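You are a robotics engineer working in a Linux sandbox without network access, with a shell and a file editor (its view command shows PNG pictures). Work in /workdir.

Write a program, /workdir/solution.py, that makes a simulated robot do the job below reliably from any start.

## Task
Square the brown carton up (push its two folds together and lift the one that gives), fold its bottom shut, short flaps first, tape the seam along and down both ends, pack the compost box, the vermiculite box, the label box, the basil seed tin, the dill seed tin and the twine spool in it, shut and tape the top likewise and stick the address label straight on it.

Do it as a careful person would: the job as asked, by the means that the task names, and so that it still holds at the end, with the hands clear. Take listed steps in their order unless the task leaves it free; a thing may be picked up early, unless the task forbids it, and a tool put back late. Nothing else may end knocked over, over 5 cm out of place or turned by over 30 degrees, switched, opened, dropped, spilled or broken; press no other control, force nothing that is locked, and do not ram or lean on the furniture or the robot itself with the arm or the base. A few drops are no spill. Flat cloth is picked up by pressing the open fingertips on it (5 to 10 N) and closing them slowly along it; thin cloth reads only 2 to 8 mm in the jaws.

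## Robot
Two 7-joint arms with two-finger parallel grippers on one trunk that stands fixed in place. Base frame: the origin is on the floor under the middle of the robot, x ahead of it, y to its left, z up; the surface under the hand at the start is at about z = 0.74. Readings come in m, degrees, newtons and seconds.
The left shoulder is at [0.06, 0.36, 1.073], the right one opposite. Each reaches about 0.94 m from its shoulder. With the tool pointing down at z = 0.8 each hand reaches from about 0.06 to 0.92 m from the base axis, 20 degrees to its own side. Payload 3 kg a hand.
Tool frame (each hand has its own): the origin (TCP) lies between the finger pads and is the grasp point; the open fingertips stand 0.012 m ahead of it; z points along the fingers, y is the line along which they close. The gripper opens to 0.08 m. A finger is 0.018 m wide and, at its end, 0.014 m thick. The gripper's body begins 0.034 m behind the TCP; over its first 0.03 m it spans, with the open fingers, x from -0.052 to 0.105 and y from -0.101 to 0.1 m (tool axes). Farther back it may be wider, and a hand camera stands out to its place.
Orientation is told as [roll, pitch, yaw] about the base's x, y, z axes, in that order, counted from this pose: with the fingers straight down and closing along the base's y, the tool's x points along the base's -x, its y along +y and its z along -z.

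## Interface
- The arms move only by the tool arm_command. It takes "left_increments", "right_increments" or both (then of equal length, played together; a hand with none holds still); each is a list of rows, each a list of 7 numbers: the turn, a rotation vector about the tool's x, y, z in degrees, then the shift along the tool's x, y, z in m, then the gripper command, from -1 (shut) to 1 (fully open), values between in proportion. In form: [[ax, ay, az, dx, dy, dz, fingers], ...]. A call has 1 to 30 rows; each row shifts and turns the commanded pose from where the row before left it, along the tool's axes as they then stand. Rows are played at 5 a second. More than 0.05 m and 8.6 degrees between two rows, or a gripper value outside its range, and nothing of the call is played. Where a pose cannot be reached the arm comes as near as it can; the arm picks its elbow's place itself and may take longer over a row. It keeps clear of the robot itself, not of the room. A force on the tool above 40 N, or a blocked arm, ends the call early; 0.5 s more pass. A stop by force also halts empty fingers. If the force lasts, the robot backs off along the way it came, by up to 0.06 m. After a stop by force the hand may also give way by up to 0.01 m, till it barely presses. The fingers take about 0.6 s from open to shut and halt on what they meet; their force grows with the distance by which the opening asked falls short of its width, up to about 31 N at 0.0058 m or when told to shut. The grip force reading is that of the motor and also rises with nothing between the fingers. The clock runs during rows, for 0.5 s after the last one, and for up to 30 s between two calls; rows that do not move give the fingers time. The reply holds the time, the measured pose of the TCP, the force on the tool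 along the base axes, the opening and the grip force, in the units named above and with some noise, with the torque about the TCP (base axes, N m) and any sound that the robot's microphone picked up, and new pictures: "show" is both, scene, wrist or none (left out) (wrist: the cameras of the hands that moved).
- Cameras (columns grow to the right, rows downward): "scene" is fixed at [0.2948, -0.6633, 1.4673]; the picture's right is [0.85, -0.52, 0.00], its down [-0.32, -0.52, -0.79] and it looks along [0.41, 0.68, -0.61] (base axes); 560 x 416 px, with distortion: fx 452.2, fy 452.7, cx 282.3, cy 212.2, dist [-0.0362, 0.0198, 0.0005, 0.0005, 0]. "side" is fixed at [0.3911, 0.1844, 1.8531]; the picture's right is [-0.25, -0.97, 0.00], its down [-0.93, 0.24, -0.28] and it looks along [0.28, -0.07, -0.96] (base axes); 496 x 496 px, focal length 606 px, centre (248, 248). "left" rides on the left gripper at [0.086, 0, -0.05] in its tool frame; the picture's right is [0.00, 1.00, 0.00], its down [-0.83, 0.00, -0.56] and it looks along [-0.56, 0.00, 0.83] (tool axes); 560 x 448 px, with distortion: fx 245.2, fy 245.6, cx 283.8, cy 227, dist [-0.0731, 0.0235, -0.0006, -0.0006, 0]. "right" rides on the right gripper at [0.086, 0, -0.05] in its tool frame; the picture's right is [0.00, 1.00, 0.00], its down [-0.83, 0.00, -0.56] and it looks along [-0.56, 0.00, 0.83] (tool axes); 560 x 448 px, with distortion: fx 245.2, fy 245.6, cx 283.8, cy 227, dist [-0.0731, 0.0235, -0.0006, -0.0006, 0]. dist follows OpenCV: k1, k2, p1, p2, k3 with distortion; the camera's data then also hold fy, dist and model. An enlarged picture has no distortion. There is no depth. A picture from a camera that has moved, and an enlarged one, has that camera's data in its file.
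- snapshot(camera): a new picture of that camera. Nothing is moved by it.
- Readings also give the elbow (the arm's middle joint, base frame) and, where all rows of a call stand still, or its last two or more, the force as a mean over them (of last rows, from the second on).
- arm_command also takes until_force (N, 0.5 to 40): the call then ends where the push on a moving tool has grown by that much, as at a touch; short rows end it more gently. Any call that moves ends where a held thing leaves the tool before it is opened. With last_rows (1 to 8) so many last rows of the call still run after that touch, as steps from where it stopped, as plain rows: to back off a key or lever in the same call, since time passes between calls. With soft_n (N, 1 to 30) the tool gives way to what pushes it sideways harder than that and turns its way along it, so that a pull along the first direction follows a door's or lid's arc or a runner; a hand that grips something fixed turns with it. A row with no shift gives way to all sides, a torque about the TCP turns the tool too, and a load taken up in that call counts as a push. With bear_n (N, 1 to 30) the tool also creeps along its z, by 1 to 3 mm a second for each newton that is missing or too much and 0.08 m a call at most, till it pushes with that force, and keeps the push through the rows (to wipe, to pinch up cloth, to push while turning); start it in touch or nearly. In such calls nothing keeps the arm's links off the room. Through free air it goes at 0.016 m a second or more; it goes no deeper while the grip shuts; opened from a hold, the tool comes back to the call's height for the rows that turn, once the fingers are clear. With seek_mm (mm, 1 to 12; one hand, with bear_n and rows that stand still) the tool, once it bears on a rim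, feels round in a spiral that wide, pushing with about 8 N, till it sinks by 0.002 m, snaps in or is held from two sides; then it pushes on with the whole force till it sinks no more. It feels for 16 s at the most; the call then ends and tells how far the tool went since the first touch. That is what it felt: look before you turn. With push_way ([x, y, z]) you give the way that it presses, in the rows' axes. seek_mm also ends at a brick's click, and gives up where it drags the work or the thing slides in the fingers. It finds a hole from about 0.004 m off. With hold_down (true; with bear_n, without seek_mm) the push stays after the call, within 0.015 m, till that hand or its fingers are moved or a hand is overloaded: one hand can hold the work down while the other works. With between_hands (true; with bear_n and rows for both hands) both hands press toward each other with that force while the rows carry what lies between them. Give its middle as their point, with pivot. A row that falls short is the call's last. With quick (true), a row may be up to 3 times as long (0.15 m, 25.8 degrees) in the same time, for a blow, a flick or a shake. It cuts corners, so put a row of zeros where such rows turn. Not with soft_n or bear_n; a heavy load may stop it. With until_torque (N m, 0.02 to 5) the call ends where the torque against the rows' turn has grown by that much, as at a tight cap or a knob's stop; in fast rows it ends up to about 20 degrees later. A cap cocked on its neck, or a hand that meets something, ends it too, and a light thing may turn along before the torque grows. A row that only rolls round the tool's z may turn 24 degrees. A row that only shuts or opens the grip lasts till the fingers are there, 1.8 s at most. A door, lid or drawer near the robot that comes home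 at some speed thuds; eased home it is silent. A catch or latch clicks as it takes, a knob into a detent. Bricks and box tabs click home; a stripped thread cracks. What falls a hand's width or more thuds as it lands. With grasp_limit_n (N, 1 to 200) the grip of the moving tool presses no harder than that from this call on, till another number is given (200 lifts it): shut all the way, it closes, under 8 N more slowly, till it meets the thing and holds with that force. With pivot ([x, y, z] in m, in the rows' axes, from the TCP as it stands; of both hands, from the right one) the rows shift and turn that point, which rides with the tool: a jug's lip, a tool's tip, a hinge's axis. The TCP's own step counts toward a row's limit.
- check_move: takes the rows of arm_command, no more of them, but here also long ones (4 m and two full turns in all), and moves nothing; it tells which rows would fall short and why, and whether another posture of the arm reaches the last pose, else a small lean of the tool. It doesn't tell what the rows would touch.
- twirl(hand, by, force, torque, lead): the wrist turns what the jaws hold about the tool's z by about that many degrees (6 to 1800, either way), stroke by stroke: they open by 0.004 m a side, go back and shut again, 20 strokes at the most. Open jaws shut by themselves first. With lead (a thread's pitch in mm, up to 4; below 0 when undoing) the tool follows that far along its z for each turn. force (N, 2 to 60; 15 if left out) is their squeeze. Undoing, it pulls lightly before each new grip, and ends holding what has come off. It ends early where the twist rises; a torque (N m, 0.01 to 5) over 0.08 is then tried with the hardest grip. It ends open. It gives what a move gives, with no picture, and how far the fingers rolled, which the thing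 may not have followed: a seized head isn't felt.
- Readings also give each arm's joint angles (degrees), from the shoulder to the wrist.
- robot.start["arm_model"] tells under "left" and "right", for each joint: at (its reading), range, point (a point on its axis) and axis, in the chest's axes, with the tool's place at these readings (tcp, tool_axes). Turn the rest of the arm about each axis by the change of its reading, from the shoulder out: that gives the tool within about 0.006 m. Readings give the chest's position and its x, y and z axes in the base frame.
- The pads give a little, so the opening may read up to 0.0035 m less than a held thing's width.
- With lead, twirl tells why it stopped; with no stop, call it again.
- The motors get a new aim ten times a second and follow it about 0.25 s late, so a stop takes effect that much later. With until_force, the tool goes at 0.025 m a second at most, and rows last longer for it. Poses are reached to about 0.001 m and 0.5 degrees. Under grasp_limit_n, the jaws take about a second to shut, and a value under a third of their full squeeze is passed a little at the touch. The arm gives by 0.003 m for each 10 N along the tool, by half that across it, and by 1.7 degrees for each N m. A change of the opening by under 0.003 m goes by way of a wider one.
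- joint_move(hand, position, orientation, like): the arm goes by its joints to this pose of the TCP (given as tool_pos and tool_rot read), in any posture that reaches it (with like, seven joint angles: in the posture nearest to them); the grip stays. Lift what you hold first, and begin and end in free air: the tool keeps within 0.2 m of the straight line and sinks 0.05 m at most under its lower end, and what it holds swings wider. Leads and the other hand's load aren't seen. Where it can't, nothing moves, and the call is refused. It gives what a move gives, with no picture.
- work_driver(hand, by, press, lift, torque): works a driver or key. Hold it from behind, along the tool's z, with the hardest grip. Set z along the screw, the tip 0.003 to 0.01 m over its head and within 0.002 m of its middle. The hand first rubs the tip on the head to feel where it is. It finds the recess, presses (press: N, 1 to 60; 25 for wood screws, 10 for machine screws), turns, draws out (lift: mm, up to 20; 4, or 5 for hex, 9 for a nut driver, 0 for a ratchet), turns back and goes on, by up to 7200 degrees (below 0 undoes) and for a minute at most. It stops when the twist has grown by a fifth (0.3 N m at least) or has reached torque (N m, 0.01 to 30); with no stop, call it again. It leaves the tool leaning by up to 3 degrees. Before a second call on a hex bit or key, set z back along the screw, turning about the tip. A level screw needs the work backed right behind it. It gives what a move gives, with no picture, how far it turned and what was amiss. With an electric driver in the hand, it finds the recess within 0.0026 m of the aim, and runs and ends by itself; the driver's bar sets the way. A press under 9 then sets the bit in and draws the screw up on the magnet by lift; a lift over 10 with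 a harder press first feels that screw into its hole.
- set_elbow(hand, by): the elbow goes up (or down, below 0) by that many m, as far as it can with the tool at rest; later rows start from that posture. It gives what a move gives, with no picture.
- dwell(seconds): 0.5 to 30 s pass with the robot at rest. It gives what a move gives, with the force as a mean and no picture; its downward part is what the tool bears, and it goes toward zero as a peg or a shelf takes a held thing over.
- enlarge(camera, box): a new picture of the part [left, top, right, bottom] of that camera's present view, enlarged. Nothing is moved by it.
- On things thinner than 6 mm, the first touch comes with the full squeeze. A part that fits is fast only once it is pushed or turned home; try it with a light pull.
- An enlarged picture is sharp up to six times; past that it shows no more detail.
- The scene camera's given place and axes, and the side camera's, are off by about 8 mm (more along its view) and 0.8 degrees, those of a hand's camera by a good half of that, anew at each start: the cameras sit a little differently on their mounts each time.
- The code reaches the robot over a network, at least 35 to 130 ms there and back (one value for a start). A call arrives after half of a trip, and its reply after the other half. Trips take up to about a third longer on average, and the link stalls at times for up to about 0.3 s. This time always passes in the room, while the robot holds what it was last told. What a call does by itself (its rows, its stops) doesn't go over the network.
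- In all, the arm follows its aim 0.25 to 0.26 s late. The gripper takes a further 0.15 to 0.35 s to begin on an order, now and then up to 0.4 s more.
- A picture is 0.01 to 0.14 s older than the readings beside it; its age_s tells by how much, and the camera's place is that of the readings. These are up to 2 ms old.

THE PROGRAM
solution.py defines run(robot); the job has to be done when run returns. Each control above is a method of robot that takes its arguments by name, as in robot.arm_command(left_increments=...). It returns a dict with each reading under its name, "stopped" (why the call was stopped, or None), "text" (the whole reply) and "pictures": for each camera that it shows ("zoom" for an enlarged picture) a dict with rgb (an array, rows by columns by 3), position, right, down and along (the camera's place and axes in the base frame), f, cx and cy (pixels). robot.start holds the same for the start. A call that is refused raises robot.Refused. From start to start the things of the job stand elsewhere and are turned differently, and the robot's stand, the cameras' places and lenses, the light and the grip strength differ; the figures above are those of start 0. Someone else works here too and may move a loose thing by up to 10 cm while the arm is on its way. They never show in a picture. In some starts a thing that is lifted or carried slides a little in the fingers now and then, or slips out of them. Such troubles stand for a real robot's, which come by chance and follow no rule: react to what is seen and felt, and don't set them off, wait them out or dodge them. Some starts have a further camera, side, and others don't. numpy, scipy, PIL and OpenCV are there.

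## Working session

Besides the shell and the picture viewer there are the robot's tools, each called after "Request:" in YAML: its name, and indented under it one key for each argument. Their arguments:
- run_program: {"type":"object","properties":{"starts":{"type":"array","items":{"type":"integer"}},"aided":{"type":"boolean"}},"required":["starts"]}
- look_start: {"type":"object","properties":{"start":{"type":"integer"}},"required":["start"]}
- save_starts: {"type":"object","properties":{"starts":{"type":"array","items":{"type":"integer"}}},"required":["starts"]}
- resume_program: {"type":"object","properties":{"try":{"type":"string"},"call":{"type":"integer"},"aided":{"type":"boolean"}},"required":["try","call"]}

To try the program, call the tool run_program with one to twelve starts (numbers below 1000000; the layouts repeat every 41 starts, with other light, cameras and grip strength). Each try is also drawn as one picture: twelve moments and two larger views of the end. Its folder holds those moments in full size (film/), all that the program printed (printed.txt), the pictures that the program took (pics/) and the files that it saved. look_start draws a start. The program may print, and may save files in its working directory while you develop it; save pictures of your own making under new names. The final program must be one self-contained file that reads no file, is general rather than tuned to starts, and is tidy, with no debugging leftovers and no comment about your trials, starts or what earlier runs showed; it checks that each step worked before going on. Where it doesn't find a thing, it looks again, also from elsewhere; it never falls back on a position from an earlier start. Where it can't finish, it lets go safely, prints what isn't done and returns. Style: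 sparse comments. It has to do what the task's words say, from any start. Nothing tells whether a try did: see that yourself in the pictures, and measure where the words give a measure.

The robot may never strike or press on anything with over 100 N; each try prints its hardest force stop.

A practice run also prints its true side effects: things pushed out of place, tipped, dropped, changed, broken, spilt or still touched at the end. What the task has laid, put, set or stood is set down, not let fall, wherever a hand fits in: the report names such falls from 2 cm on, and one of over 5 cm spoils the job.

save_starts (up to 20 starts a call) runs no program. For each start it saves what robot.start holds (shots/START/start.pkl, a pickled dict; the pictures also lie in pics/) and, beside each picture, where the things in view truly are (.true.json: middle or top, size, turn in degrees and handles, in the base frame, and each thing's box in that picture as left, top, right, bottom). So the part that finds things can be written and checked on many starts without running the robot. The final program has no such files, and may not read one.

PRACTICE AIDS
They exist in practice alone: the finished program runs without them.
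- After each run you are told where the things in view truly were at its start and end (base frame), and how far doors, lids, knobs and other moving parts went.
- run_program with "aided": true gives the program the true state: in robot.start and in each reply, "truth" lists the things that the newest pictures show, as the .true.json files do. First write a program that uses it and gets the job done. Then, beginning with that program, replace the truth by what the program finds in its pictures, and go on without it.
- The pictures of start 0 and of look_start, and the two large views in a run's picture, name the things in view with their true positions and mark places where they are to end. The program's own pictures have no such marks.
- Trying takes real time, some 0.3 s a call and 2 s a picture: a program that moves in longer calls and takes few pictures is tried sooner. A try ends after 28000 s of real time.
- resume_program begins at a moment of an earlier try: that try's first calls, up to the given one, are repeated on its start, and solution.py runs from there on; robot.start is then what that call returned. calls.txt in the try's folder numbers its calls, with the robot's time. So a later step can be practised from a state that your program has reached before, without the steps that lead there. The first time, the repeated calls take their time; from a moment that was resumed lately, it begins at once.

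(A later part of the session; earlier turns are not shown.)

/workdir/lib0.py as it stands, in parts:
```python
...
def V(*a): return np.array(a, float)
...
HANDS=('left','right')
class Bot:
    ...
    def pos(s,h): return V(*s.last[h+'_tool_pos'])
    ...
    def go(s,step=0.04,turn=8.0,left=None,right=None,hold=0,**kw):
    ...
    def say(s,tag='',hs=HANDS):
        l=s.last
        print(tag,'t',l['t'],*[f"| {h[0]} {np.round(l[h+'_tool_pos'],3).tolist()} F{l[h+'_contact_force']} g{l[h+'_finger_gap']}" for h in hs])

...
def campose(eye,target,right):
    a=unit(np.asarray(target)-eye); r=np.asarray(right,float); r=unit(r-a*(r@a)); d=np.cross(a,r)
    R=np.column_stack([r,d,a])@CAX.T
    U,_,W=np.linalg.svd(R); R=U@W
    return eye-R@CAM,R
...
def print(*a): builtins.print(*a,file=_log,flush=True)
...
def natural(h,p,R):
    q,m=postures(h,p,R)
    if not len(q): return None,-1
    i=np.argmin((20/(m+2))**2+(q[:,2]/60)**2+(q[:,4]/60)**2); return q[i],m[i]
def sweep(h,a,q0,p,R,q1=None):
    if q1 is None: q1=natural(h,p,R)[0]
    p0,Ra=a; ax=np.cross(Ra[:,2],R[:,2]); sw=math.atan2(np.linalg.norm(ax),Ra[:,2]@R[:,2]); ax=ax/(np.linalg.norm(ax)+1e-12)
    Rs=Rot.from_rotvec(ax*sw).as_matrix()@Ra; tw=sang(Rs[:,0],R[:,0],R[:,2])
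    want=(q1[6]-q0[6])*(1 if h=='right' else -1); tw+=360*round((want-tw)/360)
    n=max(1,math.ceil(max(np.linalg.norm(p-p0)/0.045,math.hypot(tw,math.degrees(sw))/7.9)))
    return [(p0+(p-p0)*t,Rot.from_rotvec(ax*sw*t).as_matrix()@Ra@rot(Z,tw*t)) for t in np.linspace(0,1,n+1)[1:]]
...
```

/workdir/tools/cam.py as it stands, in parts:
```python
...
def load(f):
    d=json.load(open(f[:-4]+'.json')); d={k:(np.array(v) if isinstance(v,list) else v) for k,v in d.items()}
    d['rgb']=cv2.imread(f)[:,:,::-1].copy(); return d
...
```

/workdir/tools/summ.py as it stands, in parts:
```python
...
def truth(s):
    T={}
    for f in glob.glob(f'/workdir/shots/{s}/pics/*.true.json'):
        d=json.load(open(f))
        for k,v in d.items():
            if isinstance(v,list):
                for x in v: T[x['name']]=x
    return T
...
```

View /workdir/tmp/a.png

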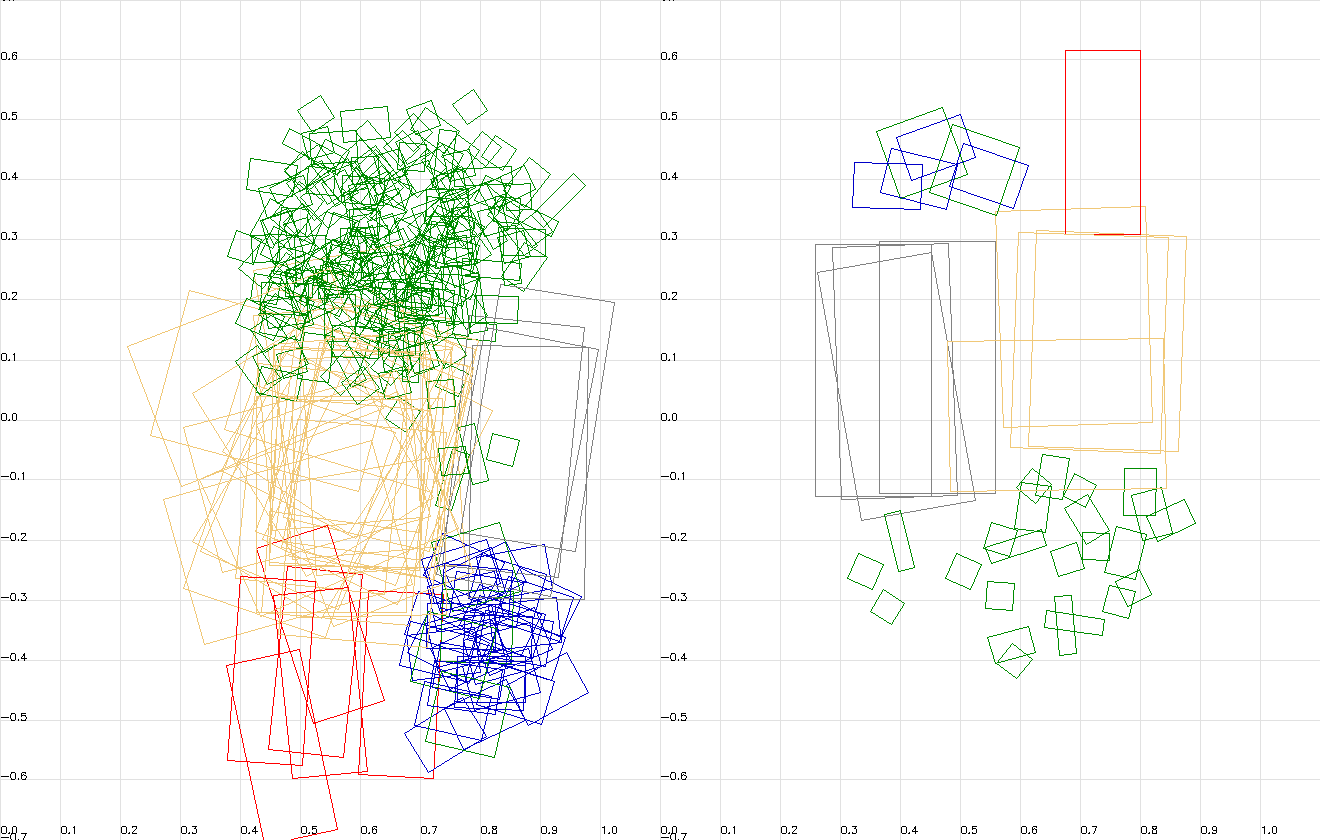

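View /workdir/tmp/b.png

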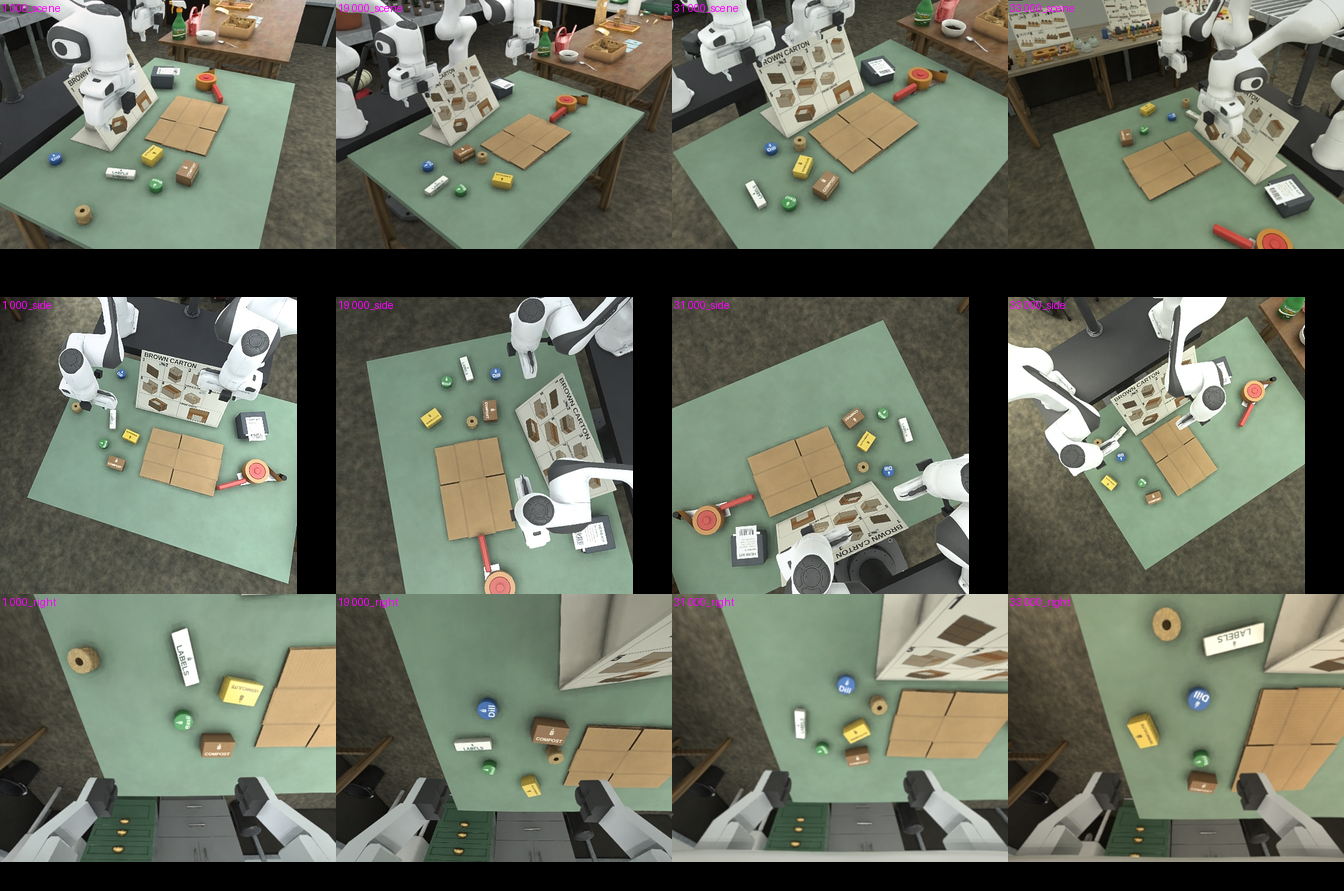

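```bash
cd /workdir; python3 - <<'EOF'
from tools.summ import *
import numpy as np, pickle
zs=set(); P=[]
for s in range(44):
    T=truth(s)
    for n,x in T.items():
        if n in('compost box','twine spool','basil seed tin','vermiculite box','label box','dill seed tin'): zs.add((n,tuple(x['size']),tuple(x['foot_top_z'])))
    st=pickle.load(open(f'shots/{s}/start.pkl','rb')); P.append(st['left_tool_pos']+st['right_tool_pos']+st['left_tool_rot']+st['right_tool_rot']+[st['pictures']['left']['f'],st['pictures']['right']['f'],*st['pictures']['left']['rgb'].shape[:2]]+st['chest position'])
print(zs); print(np.min(P,0).round(2),np.max(P,0).round(2)); print({k:v for k,v in st['pictures']['left'].items() if k!='rgb'}); print(st.keys())
EOF
cat > exp.py <<'EOF'
import pickle
def run(robot):
    b=Bot(robot); out=[robot.start]
    b.go(**{h:[(V(*b.pos(h)[:2],max(1.12,b.pos(h)[2])),None,1.0)] for h in HANDS})
    for eye,tg,rt in (((.36,.25,1.17),(.62,.25),(0,1)),((.50,.40,1.17),(.68,.22),(1,1)),((.66,.46,1.17),(.62,.16),(1,0)),((.72,.24,1.17),(.50,.20),(0,-1)),((.50,.24,1.15),(.46,.20),(.7,-.7))):
        W={}
        for h,m in zip(HANDS,(1,-1)):
            p,R=campose(V(eye[0],m*eye[1],eye[2]),V(tg[0],m*tg[1],.74),V(m*rt[0],rt[1],0))
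            W[h]=sweep(h,b.cmd[h],b.last[h+'_joint angles'],p,R)
        b.go(**W,step=.046,turn=8.1,hold=1,show='wrist'); out.append(b.last); b.say()
    pickle.dump([{k:v for k,v in o.items() if k!='arm_model'} for o in out],open('survey.pkl','wb'))
EOF
cat lib0.py exp.py > solution.py; python3 - <<'EOF'
import sys,time; sys.path.insert(0,'/workdir')
from lib0 import *
from builtins import print
for eye,tg,rt in (((.36,.25,1.17),(.62,.25),(0,1)),((.50,.40,1.17),(.68,.22),(1,1)),((.66,.46,1.17),(.62,.16),(1,0)),((.72,.24,1.17),(.50,.20),(0,-1)),((.50,.24,1.15),(.46,.20),(.7,-.7))):
    for h,m in zip(HANDS,(1,-1)):
        p,R=campose(V(eye[0],m*eye[1],eye[2]),V(tg[0],m*tg[1],.74),V(m*rt[0],rt[1],0)); t=time.time(); q=natural(h,p,R); print(h,p.round(2),R[:,2].round(2),q[0].round(),round(q[1]),round(time.time()-t,4))
EOF
```

```text
{('twine spool', (0.042, 0.042, 0.04), (0.74, 0.78)), ('basil seed tin', (0.045, 0.045, 0.025), (0.74, 0.765)), ('vermiculite box', (0.07, 0.045, 0.036), (0.74, 0.776)), ('label box', (0.098, 0.028, 0.02), (0.74, 0.76)), ('compost box', (0.078, 0.052, 0.04), (0.74, 0.78)), ('dill seed tin', (0.045, 0.045, 0.025), (0.74, 0.765))}
[ 4.000e-01  1.400e-01  9.800e-01  4.700e-01 -3.600e-01  9.800e-01
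  0.000e+00  0.000e+00 -1.000e-01  0.000e+00  0.000e+00  0.000e+00
  2.452e+02  2.452e+02  4.480e+02  5.600e+02 -0.000e+00 -0.000e+00
  1.070e+00] [ 6.400e-01  5.100e-01  1.080e+00  6.800e-01 -1.000e-02  1.080e+00
  0.000e+00  0.000e+00  0.000e+00  1.000e-01  0.000e+00  0.000e+00
  2.452e+02  2.452e+02  4.480e+02  5.600e+02  0.000e+00  0.000e+00
  1.070e+00]
{'position': array([0.4238, 0.3103, 1.1331]), 'right': array([-1.6e-03,  1.0e+00,  2.0e-04]), 'down': array([0.8275, 0.0011, 0.5614]), 'along': array([ 0.5614,  0.0011, -0.8275]), 'f': 245.2, 'cx': 283.8, 'cy': 227.0, 'fy': 245.6, 'dist': array([-0.0731,  0.0235, -0.0006, -0.0006,  0.    ]), 'model': 'radial', 'age_s': 0.016}
dict_keys(['stopped', 'text', 't', 'left_tool_pos', 'left_tool_rot', 'left_contact_force', 'left_ft_torque', 'left_finger_gap', 'left_gripper_force', 'left_joint angles', 'left_elbow', 'right_tool_pos', 'right_tool_rot', 'right_contact_force', 'right_ft_torque', 'right_finger_gap', 'right_gripper_force', 'right_joint angles', 'right_elbow', 'chest position', 'chest axes', 'pictures', 'arm_model'])
left [0.44 0.25 1.12] [-0.05  0.   -1.  ] [ 12. -26.   3. 138.   2.  71.  14.] 54 0.0016
right [ 0.44 -0.25  1.12] [-0.05  0.   -1.  ] [ 12. -26.   3. 138.   2.  71.  14.] 54 0.0007
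left [0.56 0.34 1.11] [-0.04  0.04 -1.  ] [ 12.  -9.  -9. 121.  -4.  70. -40.] 79 0.0015
right [ 0.56 -0.34  1.11] [-0.04 -0.04 -1.  ] [ 12.  -9.  -9. 121.  -4.  70. -40.] 79 0.0011
left [0.65 0.37 1.12] [-0.06 -0.01 -1.  ] [ -2.   8.   1. 100.   0.  76. -94.] 65 0.001
right [ 0.65 -0.37  1.12] [-0.06  0.01 -1.  ] [ -2.   8.   1. 100.   0.  76. -94.] 65 0.0008
left [0.64 0.23 1.11] [ 0.13 -0.07 -0.99] [ -18.    3.   30.  112.    1.   58. -166.] 43 0.001
right [ 0.64 -0.23  1.11] [ 0.13  0.07 -0.99] [ -18.    3.   30.  112.    1.   58. -166.] 43 0.0008
left [0.46 0.2  1.07] [ 0.31  0.31 -0.9 ] [ 17. -24.  12. 147. -26.  52. -91.] 41 0.0009
right [ 0.46 -0.2   1.07] [ 0.31 -0.31 -0.9 ] [ 17. -24.  12. 147. -26.  52. -91.] 41 0.0009
```

Request:
run_program:
  starts: [1,2,3,4,5,6,7,8,9,10,11,12]
  aided: true

```text
start 1: the program ran to its end; ended at 12 s after 6 calls; force stops 0; side effects: none; picture: runs/042_start1/film.png
truly, at the start (base frame, m): brown carton middle [0.693, 0.097, 0.742], turned 92.0 degrees; compost box middle [0.8, -0.12, 0.76], turned 89.0 degrees; brown carton inside top [0.738, 0.099, 0.818], turned 92.0 degrees; vermiculite box middle [0.654, -0.095, 0.758], turned -99.0 degrees; label box middle [0.594, -0.211, 0.75], turned 18.0 degrees; basil seed tin middle [0.727, -0.211, 0.752], turned 179.0 degrees; dill seed tin middle [0.342, -0.252, 0.752], turned 66.0 degrees; twine spool middle [0.591, -0.402, 0.76], turned 51.0 degrees; address label middle [0.46, 0.454, 0.815], turned 110.0 degrees; leaflet middle [0.392, 0.081, 0.873], turned 92.0 degrees; brown carton back top flap middle [0.6, 0.244, 0.751], turned to 0.0 degrees (shut 90.0, open 0.0); label feeder middle [0.436, 0.445, 0.777], turned 110.0 degrees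; brown carton front top flap middle [0.605, 0.094, 0.742], turned to 0.0 degrees (shut 90.0, open 0.0); brown carton back wall middle [0.689, 0.247, 0.751], turned to 178.0 degrees (shut 90.0, open 0.0); brown carton left top flap middle [0.61, 0.064, 0.748], turned to 0.0 degrees (shut 90.0, open 0.0); brown carton left wall middle [0.694, 0.067, 0.748], turned to 2.0 degrees (shut 90.0, open 0.0)
truly, at the end (base frame, m): brown carton middle [0.693, 0.097, 0.742], turned 92.0 degrees; compost box middle [0.8, -0.12, 0.76], turned 89.0 degrees; brown carton inside top [0.738, 0.099, 0.818], turned 92.0 degrees; vermiculite box middle [0.654, -0.095, 0.758], turned -99.0 degrees; label box middle [0.594, -0.211, 0.75], turned 18.0 degrees; basil seed tin middle [0.727, -0.211, 0.752], turned 179.0 degrees; dill seed tin middle [0.342, -0.252, 0.752], turned 66.0 degrees; twine spool middle [0.591, -0.402, 0.76], turned 51.0 degrees; address label middle [0.46, 0.454, 0.815], turned 110.0 degrees; leaflet middle [0.392, 0.081, 0.873], turned 92.0 degrees; brown carton back top flap middle [0.6, 0.244, 0.751], turned to 0.0 degrees (shut 90.0, open 0.0); brown carton front top flap middle [0.605, 0.094, 0.742], turned to 0.0 degrees (shut 90.0, open 0.0); brown carton left top flap middle [0.61, 0.064, 0.748], turned to 0.0 degrees (shut 90.0, open 0.0); label feeder middle [0.436, 0.445, 0.777], turned 110.0 degrees; brown carton back wall middle [0.689, 0.247, 0.751], turned to 178.0 degrees (shut 90.0, open 0.0); brown carton left wall middle [0.694, 0.067, 0.748], turned to 2.0 degrees (shut 90.0, open 0.0)
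truly, parts that move: brown carton back top flap turns from 90 (shut) to 0 (open) degrees: 0 at the start, 0 to 0 on the way, 0 at the end; brown carton front top flap turns from 90 (shut) to 0 (open) degrees: 0 at the start, 0 to 0 on the way, 0 at the end; brown carton back wall turns from 90 (shut) to 0 (open) degrees: 178 at the start, 178 to 178 on the way, 178 at the end; brown carton left top flap turns from 90 (shut) to 0 (open) degrees: 0 at the start, 0 to 0 on the way, 0 at the end; brown carton left wall turns from 90 (shut) to 0 (open) degrees: 2 at the start, 2 to 2 on the way, 2 at the end; brown carton right wall turns from 90 (shut) to 0 (open) degrees: 2 at the start, 2 to 2 on the way, 2 at the end; brown carton back bottom flap turns from 90 (shut) to 0 (open) degrees: 0 at the start, 0 to 0 on the way, 0 at the end; brown carton right top flap turns from 90 (shut) to 0 (open) degrees: -0 at the start, -0 to -0 on the way, -0 at the end

start 2: the program ran to its end; ended at 13 s after 6 calls; force stops 0; side effects: none; picture: runs/042_start2/film.png
truly, at the start (base frame, m): compost box middle [0.655, 0.235, 0.76], turned 57.0 degrees; brown carton inside top [0.494, 0.093, 0.818], turned 166.0 degrees; vermiculite box middle [0.541, 0.36, 0.758], turned 131.0 degrees; label box middle [0.881, 0.339, 0.75], turned -25.0 degrees; basil seed tin middle [0.734, 0.428, 0.752], turned 38.0 degrees; dill seed tin middle [0.559, 0.236, 0.752], turned 54.0 degrees; twine spool middle [0.753, 0.067, 0.76], turned -113.0 degrees; address label middle [0.776, -0.302, 0.815], turned -78.0 degrees; brown carton left top flap middle [0.493, -0.04, 0.748], turned to 0.0 degrees (shut 90.0, open 0.0); brown carton front top flap middle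 [0.462, -0.036, 0.742], turned to 0.0 degrees (shut 90.0, open 0.0); brown carton back bottom flap middle [0.36, 0.172, 0.751], turned to 0.0 degrees (shut 90.0, open 0.0); brown carton left wall middle [0.513, 0.043, 0.748], turned to 2.0 degrees (shut 90.0, open 0.0); brown carton back top flap middle [0.317, 0.0, 0.751], turned to 0.0 degrees (shut 90.0, open 0.0); brown carton front bottom flap middle [0.505, 0.136, 0.742], turned to 0.0 degrees (shut 90.0, open 0.0); brown carton left bottom flap middle [0.533, 0.125, 0.748], turned to 0.0 degrees (shut 90.0, open 0.0); brown carton back wall middle [0.338, 0.086, 0.751], turned to 178.0 degrees (shut 90.0, open 0.0)
truly, at the end (base frame, m): compost box middle [0.655, 0.235, 0.76], turned 57.0 degrees; brown carton inside top [0.494, 0.093, 0.818], turned 166.0 degrees; vermiculite box middle [0.541, 0.36, 0.758], turned 131.0 degrees; label box middle [0.881, 0.339, 0.75], turned -25.0 degrees; basil seed tin middle [0.734, 0.428, 0.752], turned 38.0 degrees; dill seed tin middle [0.559, 0.236, 0.752], turned 54.0 degrees; twine spool middle [0.753, 0.067, 0.76], turned -113.0 degrees; address label middle [0.776, -0.302, 0.815], turned -78.0 degrees; brown carton back bottom flap middle [0.36, 0.172, 0.751], turned to 0.0 degrees (shut 90.0, open 0.0); brown carton front bottom flap middle [0.505, 0.136, 0.742], turned to 0.0 degrees (shut 90.0, open 0.0); brown carton left bottom flap middle [0.533, 0.125, 0.748], turned to 0.0 degrees (shut 90.0, open 0.0); brown carton back wall middle [0.338, 0.086, 0.751], turned to 178.0 degrees (shut 90.0, open 0.0); brown carton left top flap middle [0.493, -0.04, 0.748], turned to 0.0 degrees (shut 90.0, open 0.0); brown carton left wall middle [0.513, 0.043, 0.748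], turned to 2.0 degrees (shut 90.0, open 0.0); brown carton front top flap middle [0.462, -0.036, 0.742], turned to 0.0 degrees (shut 90.0, open 0.0); red tape gun middle [0.586, -0.391, 0.769], turned -73.0 degrees
truly, parts that move: brown carton left top flap turns from 90 (shut) to 0 (open) degrees: 0 at the start, 0 to 0 on the way, 0 at the end; brown carton front top flap turns from 90 (shut) to 0 (open) degrees: 0 at the start, 0 to 0 on the way, 0 at the end; brown carton back bottom flap turns from 90 (shut) to 0 (open) degrees: 0 at the start, 0 to 0 on the way, 0 at the end; brown carton left wall turns from 90 (shut) to 0 (open) degrees: 2 at the start, 2 to 2 on the way, 2 at the end; brown carton back top flap turns from 90 (shut) to 0 (open) degrees: 0 at the start, 0 to 0 on the way, 0 at the end; brown carton front bottom flap turns from 90 (shut) to 0 (open) degrees: 0 at the start, 0 to 0 on the way, 0 at the end; brown carton left bottom flap turns from 90 (shut) to 0 (open) degrees: 0 at the start, 0 to 0 on the way, 0 at the end; brown carton back wall turns from 90 (shut) to 0 (open) degrees: 178 at the start, 178 to 178 on the way, 178 at the end

start 3: the program ran to its end; ended at 13 s after 6 calls; force stops 0; side effects: none; picture: runs/042_start3/film.png
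truly, at the start (base frame, m): brown carton middle [0.597, 0.087, 0.742], turned -117.0 degrees; compost box middle [0.556, 0.454, 0.76], turned -177.0 degrees; brown carton inside top [0.557, 0.108, 0.818], turned -117.0 degrees; vermiculite box middle [0.491, 0.277, 0.758], turned 48.0 degrees; label box middle [0.726, 0.344, 0.75], turned 41.0 degrees; basil seed tin middle [0.768, 0.444, 0.752], turned -125.0 degrees; dill seed tin middle [0.61, 0.327, 0.752], turned -6.0 degrees; twine spool middle [0.669, 0.453, 0.76], turned -47.0 degrees; address label middle [0.858, -0.255, 0.815], turned -79.0 degrees; brown carton back wall middle [0.528, -0.046, 0.751], turned to 178.0 degrees (shut 90.0, open 0.0); brown carton back bottom flap middle [0.449, -0.005, 0.751], turned to 0.0 degrees (shut 90.0, open 0.0); brown carton back top flap middle [0.607, -0.087, 0.751], turned to 0.0 degrees (shut 90.0, open 0.0); brown carton front bottom flap middle [0.518, 0.128, 0.742], turned to 0.0 degrees (shut 90.0, open 0.0); brown carton left wall middle [0.611, 0.114, 0.748], turned to 2.0 degrees (shut 90.0, open 0.0); brown carton left bottom flap middle [0.535, 0.153, 0.748], turned to 0.0 degrees (shut 90.0, open 0.0); brown carton front top flap middle [0.676, 0.046, 0.742], turned to 0.0 degrees (shut 90.0, open 0.0)
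truly, at the end (base frame, m): brown carton middle [0.597, 0.087, 0.742], turned -117.0 degrees; compost box middle [0.556, 0.454, 0.76], turned -177.0 degrees; brown carton inside top [0.557, 0.108, 0.818], turned -117.0 degrees; vermiculite box middle [0.491, 0.277, 0.758], turned 48.0 degrees; label box middle [0.726, 0.344, 0.75], turned 41.0 degrees; basil seed tin middle [0.768, 0.444, 0.752], turned -125.0 degrees; dill seed tin middle [0.61, 0.327, 0.752], turned -6.0 degrees; twine spool middle [0.669, 0.453, 0.76], turned -47.0 degrees; address label middle [0.858, -0.255, 0.815], turned -79.0 degrees; brown carton left bottom flap middle [0.535, 0.153, 0.748], turned to 0.0 degrees (shut 90.0, open 0.0); brown carton front bottom flap middle [0.518, 0.128, 0.742], turned to 0.0 degrees (shut 90.0, open 0.0); brown carton back wall middle [0.528, -0.046, 0.751], turned to 178.0 degrees (shut 90.0, open 0.0); brown carton right top flap middle [0.589, -0.112, 0.744], turned to -0.0 degrees (shut 90.0, open 0.0); brown carton left wall middle [0.611, 0.114, 0.748], turned to 2.0 degrees (shut 90.0, open 0.0); brown carton back top flap middle [0.607, -0.087, 0.751], turned to 0.0 degrees (shut 90.0, open 0.0); red tape gun middle [0.575, -0.352, 0.769], turned -67.0 degrees
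truly, parts that move: brown carton back wall turns from 90 (shut) to 0 (open) degrees: 178 at the start, 178 to 178 on the way, 178 at the end; brown carton back bottom flap turns from 90 (shut) to 0 (open) degrees: 0 at the start, 0 to 0 on the way, 0 at the end; brown carton back top flap turns from 90 (shut) to 0 (open) degrees: 0 at the start, 0 to 0 on the way, 0 at the end; brown carton front bottom flap turns from 90 (shut) to 0 (open) degrees: 0 at the start, 0 to 0 on the way, 0 at the end; brown carton left wall turns from 90 (shut) to 0 (open) degrees: 2 at the start, 2 to 2 on the way, 2 at the end; brown carton left bottom flap turns from 90 (shut) to 0 (open) degrees: 0 at the start, 0 to 0 on the way, 0 at the end; brown carton front top flap turns from 90 (shut) to 0 (open) degrees: 0 at the start, 0 to 0 on the way, 0 at the end; brown carton right wall turns from 90 (shut) to 0 (open) degrees: 2 at the start, 2 to 2 on the way, 2 at the end

start 4: the program ran to its end; ended at 13 s after 6 calls; force stops 0; side effects: none; picture: runs/042_start4/film.png
truly, at the start (base frame, m): compost box middle [0.801, 0.35, 0.76], turned 49.0 degrees; brown carton inside top [0.471, 0.052, 0.818], turned -171.0 degrees; vermiculite box middle [0.68, 0.2, 0.758], turned -88.0 degrees; label box middle [0.778, 0.149, 0.75], turned 176.0 degrees; basil seed tin middle [0.499, 0.228, 0.752], turned -2.0 degrees; dill seed tin middle [0.64, 0.316, 0.752], turned -163.0 degrees; twine spool middle [0.672, 0.008, 0.76], turned 56.0 degrees; address label middle [0.901, -0.304, 0.815], turned -115.0 degrees; brown carton left top flap middle [0.52, -0.071, 0.748], turned to 0.0 degrees (shut 90.0, open 0.0); brown carton front top flap middle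 [0.491, -0.08, 0.742], turned to 0.0 degrees (shut 90.0, open 0.0); red tape gun middle [0.526, -0.403, 0.769], turned -96.0 degrees; brown carton left wall middle [0.507, 0.013, 0.748], turned to 2.0 degrees (shut 90.0, open 0.0); brown carton back top flap middle [0.342, -0.102, 0.751], turned to 0.0 degrees (shut 90.0, open 0.0); brown carton left bottom flap middle [0.495, 0.097, 0.748], turned to 0.0 degrees (shut 90.0, open 0.0); brown carton front bottom flap middle [0.464, 0.096, 0.742], turned to 0.0 degrees (shut 90.0, open 0.0); brown carton back wall middle [0.329, -0.014, 0.751], turned to 178.0 degrees (shut 90.0, open 0.0)
truly, at the end (base frame, m): compost box middle [0.801, 0.35, 0.76], turned 49.0 degrees; brown carton inside top [0.471, 0.052, 0.818], turned -171.0 degrees; vermiculite box middle [0.68, 0.2, 0.758], turned -88.0 degrees; label box middle [0.778, 0.149, 0.75], turned 176.0 degrees; basil seed tin middle [0.499, 0.228, 0.752], turned -2.0 degrees; dill seed tin middle [0.64, 0.316, 0.752], turned -163.0 degrees; twine spool middle [0.672, 0.008, 0.76], turned 56.0 degrees; address label middle [0.901, -0.304, 0.815], turned -115.0 degrees; brown carton left bottom flap middle [0.495, 0.097, 0.748], turned to 0.0 degrees (shut 90.0, open 0.0); brown carton front bottom flap middle [0.464, 0.096, 0.742], turned to 0.0 degrees (shut 90.0, open 0.0); brown carton front top flap middle [0.491, -0.08, 0.742], turned to 0.0 degrees (shut 90.0, open 0.0); brown carton left top flap middle [0.52, -0.071, 0.748], turned to 0.0 degrees (shut 90.0, open 0.0); brown carton back top flap middle [0.342, -0.102, 0.751], turned to 0.0 degrees (shut 90.0, open 0.0); brown carton back bottom flap middle [0.316, 0.074, 0.751], turned to 0.0 degrees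 (shut 90.0, open 0.0); brown carton left wall middle [0.507, 0.013, 0.748], turned to 2.0 degrees (shut 90.0, open 0.0); red tape gun middle [0.526, -0.403, 0.769], turned -96.0 degrees
truly, parts that move: brown carton left top flap turns from 90 (shut) to 0 (open) degrees: 0 at the start, 0 to 0 on the way, 0 at the end; brown carton front top flap turns from 90 (shut) to 0 (open) degrees: 0 at the start, 0 to 0 on the way, 0 at the end; brown carton left wall turns from 90 (shut) to 0 (open) degrees: 2 at the start, 2 to 2 on the way, 2 at the end; brown carton back top flap turns from 90 (shut) to 0 (open) degrees: 0 at the start, 0 to 0 on the way, 0 at the end; brown carton left bottom flap turns from 90 (shut) to 0 (open) degrees: 0 at the start, 0 to 0 on the way, 0 at the end; brown carton front bottom flap turns from 90 (shut) to 0 (open) degrees: 0 at the start, 0 to 0 on the way, 0 at the end; brown carton back wall turns from 90 (shut) to 0 (open) degrees: 178 at the start, 178 to 178 on the way, 178 at the end; brown carton back bottom flap turns from 90 (shut) to 0 (open) degrees: 0 at the start, 0 to 0 on the way, 0 at the end

start 5: the program ran to its end; ended at 13 s after 6 calls; force stops 0; side effects: none; picture: runs/042_start5/film.png
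truly, at the start (base frame, m): brown carton middle [0.615, 0.093, 0.742], turned -123.0 degrees; compost box middle [0.553, 0.302, 0.76], turned 68.0 degrees; brown carton inside top [0.577, 0.117, 0.819], turned -123.0 degrees; vermiculite box middle [0.759, 0.279, 0.758], turned -174.0 degrees; label box middle [0.805, 0.406, 0.75], turned 3.0 degrees; basil seed tin middle [0.689, 0.479, 0.752], turned 44.0 degrees; dill seed tin middle [0.552, 0.437, 0.752], turned -117.0 degrees; twine spool middle [0.784, 0.521, 0.76], turned -145.0 degrees; address label middle [0.846, -0.278, 0.815], turned -107.0 degrees; brown carton back top flap middle [0.607, -0.082, 0.751], turned to 0.1 degrees (shut 90.0, open 0.0); brown carton back wall middle [0.533, -0.033, 0.751], turned to 178.0 degrees (shut 90.0, open 0.0); brown carton right wall middle [0.517, -0.058, 0.744], turned to 2.0 degrees (shut 90.0, open 0.0); brown carton front top flap middle [0.689, 0.044, 0.742], turned to 0.0 degrees (shut 90.0, open 0.0); brown carton left top flap middle [0.703, 0.071, 0.749], turned to 0.0 degrees (shut 90.0, open 0.0); brown carton left wall middle [0.631, 0.118, 0.749], turned to 2.0 degrees (shut 90.0, open 0.0); brown carton back bottom flap middle [0.459, 0.016, 0.751], turned to 0.0 degrees (shut 90.0, open 0.0)
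truly, at the end (base frame, m): compost box middle [0.553, 0.302, 0.76], turned 68.0 degrees; brown carton inside top [0.577, 0.117, 0.819], turned -123.0 degrees; vermiculite box middle [0.759, 0.279, 0.758], turned -174.0 degrees; label box middle [0.805, 0.406, 0.75], turned 3.0 degrees; basil seed tin middle [0.689, 0.479, 0.752], turned 44.0 degrees; dill seed tin middle [0.552, 0.437, 0.752], turned -117.0 degrees; twine spool middle [0.784, 0.521, 0.76], turned -145.0 degrees; address label middle [0.846, -0.278, 0.815], turned -107.0 degrees; brown carton left bottom flap middle [0.56, 0.164, 0.749], turned to 0.0 degrees (shut 90.0, open 0.0); brown carton front bottom flap middle [0.541, 0.141, 0.742], turned to 0.0 degrees (shut 90.0, open 0.0); brown carton right wall middle [0.517, -0.058, 0.744], turned to 2.0 degrees (shut 90.0, open 0.0); red tape gun middle [0.597, -0.323, 0.769], turned -94.0 degrees; brown carton right top flap middle [0.588, -0.105, 0.744], turned to -0.0 degrees (shut 90.0, open 0.0); brown carton back wall middle [0.533, -0.033, 0.751], turned to 178.0 degrees (shut 90.0, open 0.0); brown carton back bottom flap middle [0.459, 0.016, 0.751], turned to 0.0 degrees (shut 90.0, open 0.0); brown carton back top flap middle [0.607, -0.082, 0.751], turned to 0.1 degrees (shut 90.0, open 0.0)
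truly, parts that move: brown carton back top flap turns from 90 (shut) to 0 (open) degrees: 0.1 at the start, 0.1 to 0.1 on the way, 0.1 at the end; brown carton back wall turns from 90 (shut) to 0 (open) degrees: 178 at the start, 178 to 178 on the way, 178 at the end; brown carton right wall turns from 90 (shut) to 0 (open) degrees: 2 at the start, 2 to 2 on the way, 2 at the end; brown carton front top flap turns from 90 (shut) to 0 (open) degrees: 0 at the start, 0 to 0 on the way, 0 at the end; brown carton left top flap turns from 90 (shut) to 0 (open) degrees: 0 at the start, 0 to 0 on the way, 0 at the end; brown carton left wall turns from 90 (shut) to 0 (open) degrees: 2 at the start, 2 to 2 on the way, 2 at the end; brown carton back bottom flap turns from 90 (shut) to 0 (open) degrees: 0 at the start, 0 to 0 on the way, 0 at the end; brown carton left bottom flap turns from 90 (shut) to 0 (open) degrees: 0 at the start, 0 to 0 on the way, 0 at the end

start 6: the program ran to its end; ended at 13 s after 6 calls; force stops 0; side effects: none; picture: runs/042_start6/film.png
truly, at the start (base frame, m): brown carton middle [0.564, 0.168, 0.742], turned -80.0 degrees; compost box middle [0.495, 0.35, 0.76], turned 52.0 degrees; brown carton inside top [0.52, 0.16, 0.818], turned -80.0 degrees; vermiculite box middle [0.605, 0.382, 0.758], turned 176.0 degrees; label box middle [0.728, 0.28, 0.75], turned -96.0 degrees; basil seed tin middle [0.53, 0.462, 0.752], turned 106.0 degrees; dill seed tin middle [0.706, 0.504, 0.752], turned -161.0 degrees; twine spool middle [0.807, 0.452, 0.76], turned -130.0 degrees; address label middle [0.773, -0.248, 0.815], turned -115.0 degrees; brown carton back bottom flap middle [0.503, 0.005, 0.751], turned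 to 0.0 degrees (shut 90.0, open 0.0); brown carton back wall middle [0.59, 0.02, 0.751], turned to 178.0 degrees (shut 90.0, open 0.0); brown carton back top flap middle [0.678, 0.036, 0.751], turned to 0.0 degrees (shut 90.0, open 0.0); brown carton front bottom flap middle [0.477, 0.153, 0.742], turned to 0.0 degrees (shut 90.0, open 0.0); brown carton left bottom flap middle [0.475, 0.183, 0.748], turned to 0.0 degrees (shut 90.0, open 0.0); brown carton left wall middle [0.559, 0.198, 0.748], turned to 2.0 degrees (shut 90.0, open 0.0); brown carton front top flap middle [0.652, 0.184, 0.742], turned to 0.0 degrees (shut 90.0, open 0.0)
truly, at the end (base frame, m): compost box middle [0.495, 0.35, 0.76], turned 52.0 degrees; brown carton inside top [0.52, 0.16, 0.818], turned -80.0 degrees; vermiculite box middle [0.605, 0.382, 0.758], turned 176.0 degrees; label box middle [0.728, 0.28, 0.75], turned -96.0 degrees; basil seed tin middle [0.53, 0.462, 0.752], turned 106.0 degrees; dill seed tin middle [0.706, 0.504, 0.752], turned -161.0 degrees; twine spool middle [0.807, 0.452, 0.76], turned -130.0 degrees; address label middle [0.773, -0.248, 0.815], turned -115.0 degrees; brown carton left bottom flap middle [0.475, 0.183, 0.748], turned to 0.0 degrees (shut 90.0, open 0.0); brown carton front bottom flap middle [0.477, 0.153, 0.742], turned to 0.0 degrees (shut 90.0, open 0.0); brown carton left wall middle [0.559, 0.198, 0.748], turned to 2.0 degrees (shut 90.0, open 0.0); red tape gun middle [0.542, -0.373, 0.769], turned -92.0 degrees; brown carton left top flap middle [0.643, 0.213, 0.748], turned to 0.0 degrees (shut 90.0, open 0.0); brown carton right bottom flap middle [0.512, -0.024, 0.744], turned to -0.0 degrees (shut 90.0, open 0.0); brown carton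 back bottom flap middle [0.503, 0.005, 0.751], turned to 0.0 degrees (shut 90.0, open 0.0); brown carton front top flap middle [0.652, 0.184, 0.742], turned to 0.0 degrees (shut 90.0, open 0.0)
truly, parts that move: brown carton back bottom flap turns from 90 (shut) to 0 (open) degrees: 0 at the start, 0 to 0 on the way, 0 at the end; brown carton back wall turns from 90 (shut) to 0 (open) degrees: 178 at the start, 178 to 178 on the way, 178 at the end; brown carton back top flap turns from 90 (shut) to 0 (open) degrees: 0 at the start, 0 to 0 on the way, 0 at the end; brown carton front bottom flap turns from 90 (shut) to 0 (open) degrees: 0 at the start, 0 to 0 on the way, 0 at the end; brown carton left bottom flap turns from 90 (shut) to 0 (open) degrees: 0 at the start, 0 to 0 on the way, 0 at the end; brown carton left wall turns from 90 (shut) to 0 (open) degrees: 2 at the start, 2 to 2 on the way, 2 at the end; brown carton front top flap turns from 90 (shut) to 0 (open) degrees: 0 at the start, 0 to 0 on the way, 0 at the end; brown carton left top flap turns from 90 (shut) to 0 (open) degrees: 0 at the start, 0 to 0 on the way, 0 at the end

start 7: the program ran to its end; ended at 12 s after 6 calls; force stops 0; side effects: none; picture: runs/042_start7/film.png
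truly, at the start (base frame, m): brown carton middle [0.611, 0.082, 0.742], turned -98.0 degrees; compost box middle [0.471, 0.304, 0.76], turned 108.0 degrees; brown carton inside top [0.567, 0.088, 0.818], turned -98.0 degrees; vermiculite box middle [0.874, 0.296, 0.758], turned -1.0 degrees; label box middle [0.52, 0.45, 0.75], turned -28.0 degrees; basil seed tin middle [0.743, 0.433, 0.752], turned -117.0 degrees; dill seed tin middle [0.57, 0.265, 0.752], turned 75.0 degrees; twine spool middle [0.606, 0.375, 0.76], turned -169.0 degrees; address label middle [0.774, -0.361, 0.815], turned -75.0 degrees; brown carton back bottom flap middle [0.504, -0.055, 0.751], turned to 0.0 degrees (shut 90.0, open 0.0); brown carton back wall middle [0.592, -0.067, 0.751], turned to 178.0 degrees (shut 90.0, open 0.0); brown carton front bottom flap middle [0.523, 0.094, 0.742], turned to 0.0 degrees (shut 90.0, open 0.0); brown carton back top flap middle [0.68, -0.078, 0.751], turned to 0.0 degrees (shut 90.0, open 0.0); brown carton left bottom flap middle [0.531, 0.123, 0.748], turned to 0.0 degrees (shut 90.0, open 0.0); brown carton left wall middle [0.615, 0.112, 0.748], turned to 2.0 degrees (shut 90.0, open 0.0); brown carton front top flap middle [0.699, 0.07, 0.742], turned to 0.0 degrees (shut 90.0, open 0.0)
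truly, at the end (base frame, m): brown carton middle [0.611, 0.082, 0.742], turned -98.0 degrees; compost box middle [0.471, 0.304, 0.76], turned 108.0 degrees; brown carton inside top [0.567, 0.088, 0.818], turned -98.0 degrees; vermiculite box middle [0.874, 0.296, 0.758], turned -1.0 degrees; label box middle [0.52, 0.45, 0.75], turned -28.0 degrees; basil seed tin middle [0.743, 0.433, 0.752], turned -117.0 degrees; dill seed tin middle [0.57, 0.265, 0.752], turned 75.0 degrees; twine spool middle [0.606, 0.375, 0.76], turned -169.0 degrees; address label middle [0.774, -0.361, 0.815], turned -75.0 degrees; brown carton left bottom flap middle [0.531, 0.123, 0.748], turned to 0.0 degrees (shut 90.0, open 0.0); brown carton right bottom flap middle [0.503, -0.085, 0.744], turned to -0.0 degrees (shut 90.0, open 0.0); brown carton front bottom flap middle [0.523, 0.094, 0.742], turned to 0.0 degrees (shut 90.0, open 0.0); brown carton back bottom flap middle [0.504, -0.055, 0.751], turned to 0.0 degrees (shut 90.0, open 0.0); brown carton right wall middle [0.588, -0.097, 0.744], turned to 2.0 degrees (shut 90.0, open 0.0); brown carton left wall middle [0.615, 0.112, 0.748], turned to 2.0 degrees (shut 90.0, open 0.0); brown carton back wall middle [0.592, -0.067, 0.751], turned to 178.0 degrees (shut 90.0, open 0.0)
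truly, parts that move: brown carton back bottom flap turns from 90 (shut) to 0 (open) degrees: 0 at the start, 0 to 0 on the way, 0 at the end; brown carton back wall turns from 90 (shut) to 0 (open) degrees: 178 at the start, 178 to 178 on the way, 178 at the end; brown carton front bottom flap turns from 90 (shut) to 0 (open) degrees: 0 at the start, 0 to 0 on the way, 0 at the end; brown carton back top flap turns from 90 (shut) to 0 (open) degrees: 0 at the start, 0 to 0 on the way, 0 at the end; brown carton left bottom flap turns from 90 (shut) to 0 (open) degrees: 0 at the start, 0 to 0 on the way, 0 at the end; brown carton left wall turns from 90 (shut) to 0 (open) degrees: 2 at the start, 2 to 2 on the way, 2 at the end; brown carton front top flap turns from 90 (shut) to 0 (open) degrees: 0 at the start, 0 to 0 on the way, 0 at the end; brown carton right bottom flap turns from 90 (shut) to 0 (open) degrees: -0 at the start, -0 to -0 on the way, -0 at the end

start 8: the program ran to its end; ended at 13 s after 6 calls; force stops 0; side effects: none; picture: runs/042_start8/film.png
truly, at the start (base frame, m): brown carton middle [0.616, 0.035, 0.742], turned -98.0 degrees; compost box middle [0.506, 0.22, 0.76], turned 117.0 degrees; brown carton inside top [0.572, 0.041, 0.818], turned -98.0 degrees; vermiculite box middle [0.616, 0.218, 0.758], turned -140.0 degrees; label box middle [0.855, 0.321, 0.75], turned -52.0 degrees; basil seed tin middle [0.687, 0.438, 0.752], turned 85.0 degrees; dill seed tin middle [0.614, 0.379, 0.752], turned 67.0 degrees; twine spool middle [0.706, 0.242, 0.76], turned 66.0 degrees; address label middle [0.834, -0.334, 0.815], turned -116.0 degrees; brown carton back bottom flap middle [0.507, -0.101, 0.751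], turned to 0.0 degrees (shut 90.0, open 0.0); brown carton back wall middle [0.595, -0.114, 0.751], turned to 178.0 degrees (shut 90.0, open 0.0); brown carton front bottom flap middle [0.528, 0.047, 0.742], turned to 0.0 degrees (shut 90.0, open 0.0); brown carton left bottom flap middle [0.536, 0.077, 0.748], turned to 0.0 degrees (shut 90.0, open 0.0); brown carton left wall middle [0.62, 0.065, 0.748], turned to 2.0 degrees (shut 90.0, open 0.0); brown carton back top flap middle [0.683, -0.126, 0.751], turned to 0.0 degrees (shut 90.0, open 0.0); brown carton front top flap middle [0.704, 0.022, 0.742], turned to 0.0 degrees (shut 90.0, open 0.0)
truly, at the end (base frame, m): brown carton middle [0.616, 0.035, 0.742], turned -98.0 degrees; compost box middle [0.506, 0.22, 0.76], turned 117.0 degrees; brown carton inside top [0.572, 0.041, 0.818], turned -98.0 degrees; vermiculite box middle [0.616, 0.218, 0.758], turned -140.0 degrees; label box middle [0.855, 0.321, 0.75], turned -52.0 degrees; basil seed tin middle [0.687, 0.438, 0.752], turned 85.0 degrees; dill seed tin middle [0.614, 0.379, 0.752], turned 67.0 degrees; twine spool middle [0.706, 0.242, 0.76], turned 66.0 degrees; address label middle [0.834, -0.334, 0.815], turned -116.0 degrees; brown carton back bottom flap middle [0.507, -0.101, 0.751], turned to 0.0 degrees (shut 90.0, open 0.0); brown carton left bottom flap middle [0.536, 0.077, 0.748], turned to 0.0 degrees (shut 90.0, open 0.0); brown carton back wall middle [0.595, -0.114, 0.751], turned to 178.0 degrees (shut 90.0, open 0.0); brown carton front bottom flap middle [0.528, 0.047, 0.742], turned to 0.0 degrees (shut 90.0, open 0.0); red tape gun middle [0.487, -0.391, 0.769], turned -83.0 degrees; brown carton left wall middle [0.62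, 0.065, 0.748], turned to 2.0 degrees (shut 90.0, open 0.0); brown carton back top flap middle [0.683, -0.126, 0.751], turned to 0.0 degrees (shut 90.0, open 0.0)
truly, parts that move: brown carton back bottom flap turns from 90 (shut) to 0 (open) degrees: 0 at the start, 0 to 0 on the way, 0 at the end; brown carton back wall turns from 90 (shut) to 0 (open) degrees: 178 at the start, 178 to 178 on the way, 178 at the end; brown carton front bottom flap turns from 90 (shut) to 0 (open) degrees: 0 at the start, 0 to 0 on the way, 0 at the end; brown carton left bottom flap turns from 90 (shut) to 0 (open) degrees: 0 at the start, 0 to 0 on the way, 0 at the end; brown carton left wall turns from 90 (shut) to 0 (open) degrees: 2 at the start, 2 to 2 on the way, 2 at the end; brown carton back top flap turns from 90 (shut) to 0 (open) degrees: 0 at the start, 0 to 0 on the way, 0 at the end; brown carton front top flap turns from 90 (shut) to 0 (open) degrees: 0 at the start, 0 to 0 on the way, 0 at the end; brown carton right wall turns from 90 (shut) to 0 (open) degrees: 2 at the start, 2 to 2 on the way, 2 at the end

start 9: the program ran to its end; ended at 13 s after 6 calls; force stops 0; side effects: none; picture: runs/042_start9/film.png
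truly, at the start (base frame, m): brown carton middle [0.655, 0.029, 0.742], turned 163.0 degrees; compost box middle [0.48, 0.283, 0.76], turned -25.0 degrees; brown carton inside top [0.668, 0.071, 0.818], turned 163.0 degrees; vermiculite box middle [0.562, 0.397, 0.758], turned 34.0 degrees; label box middle [0.741, 0.434, 0.75], turned -97.0 degrees; basil seed tin middle [0.672, 0.252, 0.752], turned 76.0 degrees; dill seed tin middle [0.527, 0.51, 0.752], turned 123.0 degrees; twine spool middle [0.589, 0.299, 0.76], turned -178.0 degrees; address label middle [0.809, -0.262, 0.815], turned -63.0 degrees; brown carton right bottom flap middle [0.507, 0.161, 0.744], turned to -0.0 degrees (shut 90.0, open 0.0); brown carton back bottom flap middle [0.537, 0.157, 0.751], turned to 0.0 degrees (shut 90.0, open 0.0); brown carton back top flap middle [0.486, -0.014, 0.751], turned to 0.0 degrees (shut 90.0, open 0.0); brown carton front top flap middle [0.629, -0.057, 0.742], turned to 0.0 degrees (shut 90.0, open 0.0); brown carton left top flap middle [0.659, -0.061, 0.748], turned to 0.0 degrees (shut 90.0, open 0.0); brown carton right wall middle [0.482, 0.08, 0.744], turned to 2.0 degrees (shut 90.0, open 0.0); brown carton back wall middle [0.511, 0.071, 0.751], turned to 178.0 degrees (shut 90.0, open 0.0)
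truly, at the end (base frame, m): brown carton middle [0.655, 0.029, 0.742], turned 163.0 degrees; compost box middle [0.48, 0.283, 0.76], turned -25.0 degrees; brown carton inside top [0.668, 0.071, 0.818], turned 163.0 degrees; vermiculite box middle [0.562, 0.397, 0.758], turned 34.0 degrees; label box middle [0.741, 0.434, 0.75], turned -97.0 degrees; basil seed tin middle [0.672, 0.252, 0.752], turned 76.0 degrees; dill seed tin middle [0.527, 0.51, 0.752], turned 123.0 degrees; twine spool middle [0.589, 0.299, 0.76], turned -178.0 degrees; address label middle [0.809, -0.262, 0.815], turned -63.0 degrees; red tape gun middle [0.525, -0.295, 0.769], turned -83.0 degrees; brown carton back bottom flap middle [0.537, 0.157, 0.751], turned to 0.0 degrees (shut 90.0, open 0.0); brown carton back wall middle [0.511, 0.071, 0.751], turned to 178.0 degrees (shut 90.0, open 0.0); brown carton back top flap middle [0.486, -0.014, 0.751], turned to 0.0 degrees (shut 90.0, open 0.0); brown carton front top flap middle [0.629, -0.057, 0.742], turned to 0.0 degrees (shut 90.0, open 0.0); brown carton left top flap middle [0.659, -0.061, 0.748], turned to 0.0 degrees (shut 90.0, open 0.0); brown carton front bottom flap middle [0.68, 0.114, 0.742], turned to 0.0 degrees (shut 90.0, open 0.0)
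truly, parts that move: brown carton right bottom flap turns from 90 (shut) to 0 (open) degrees: -0 at the start, -0 to -0 on the way, -0 at the end; brown carton back bottom flap turns from 90 (shut) to 0 (open) degrees: 0 at the start, 0 to 0 on the way, 0 at the end; brown carton back top flap turns from 90 (shut) to 0 (open) degrees: 0 at the start, 0 to 0 on the way, 0 at the end; brown carton front top flap turns from 90 (shut) to 0 (open) degrees: 0 at the start, 0 to 0 on the way, 0 at the end; brown carton left top flap turns from 90 (shut) to 0 (open) degrees: 0 at the start, 0 to 0 on the way, 0 at the end; brown carton right wall turns from 90 (shut) to 0 (open) degrees: 2 at the start, 2 to 2 on the way, 2 at the end; brown carton back wall turns from 90 (shut) to 0 (open) degrees: 178 at the start, 178 to 178 on the way, 178 at the end; brown carton left wall turns from 90 (shut) to 0 (open) degrees: 2 at the start, 2 to 2 on the way, 2 at the end

start 10: the program ran to its end; ended at 12 s after 6 calls; force stops 0; side effects: none; picture: runs/042_start10/film.png
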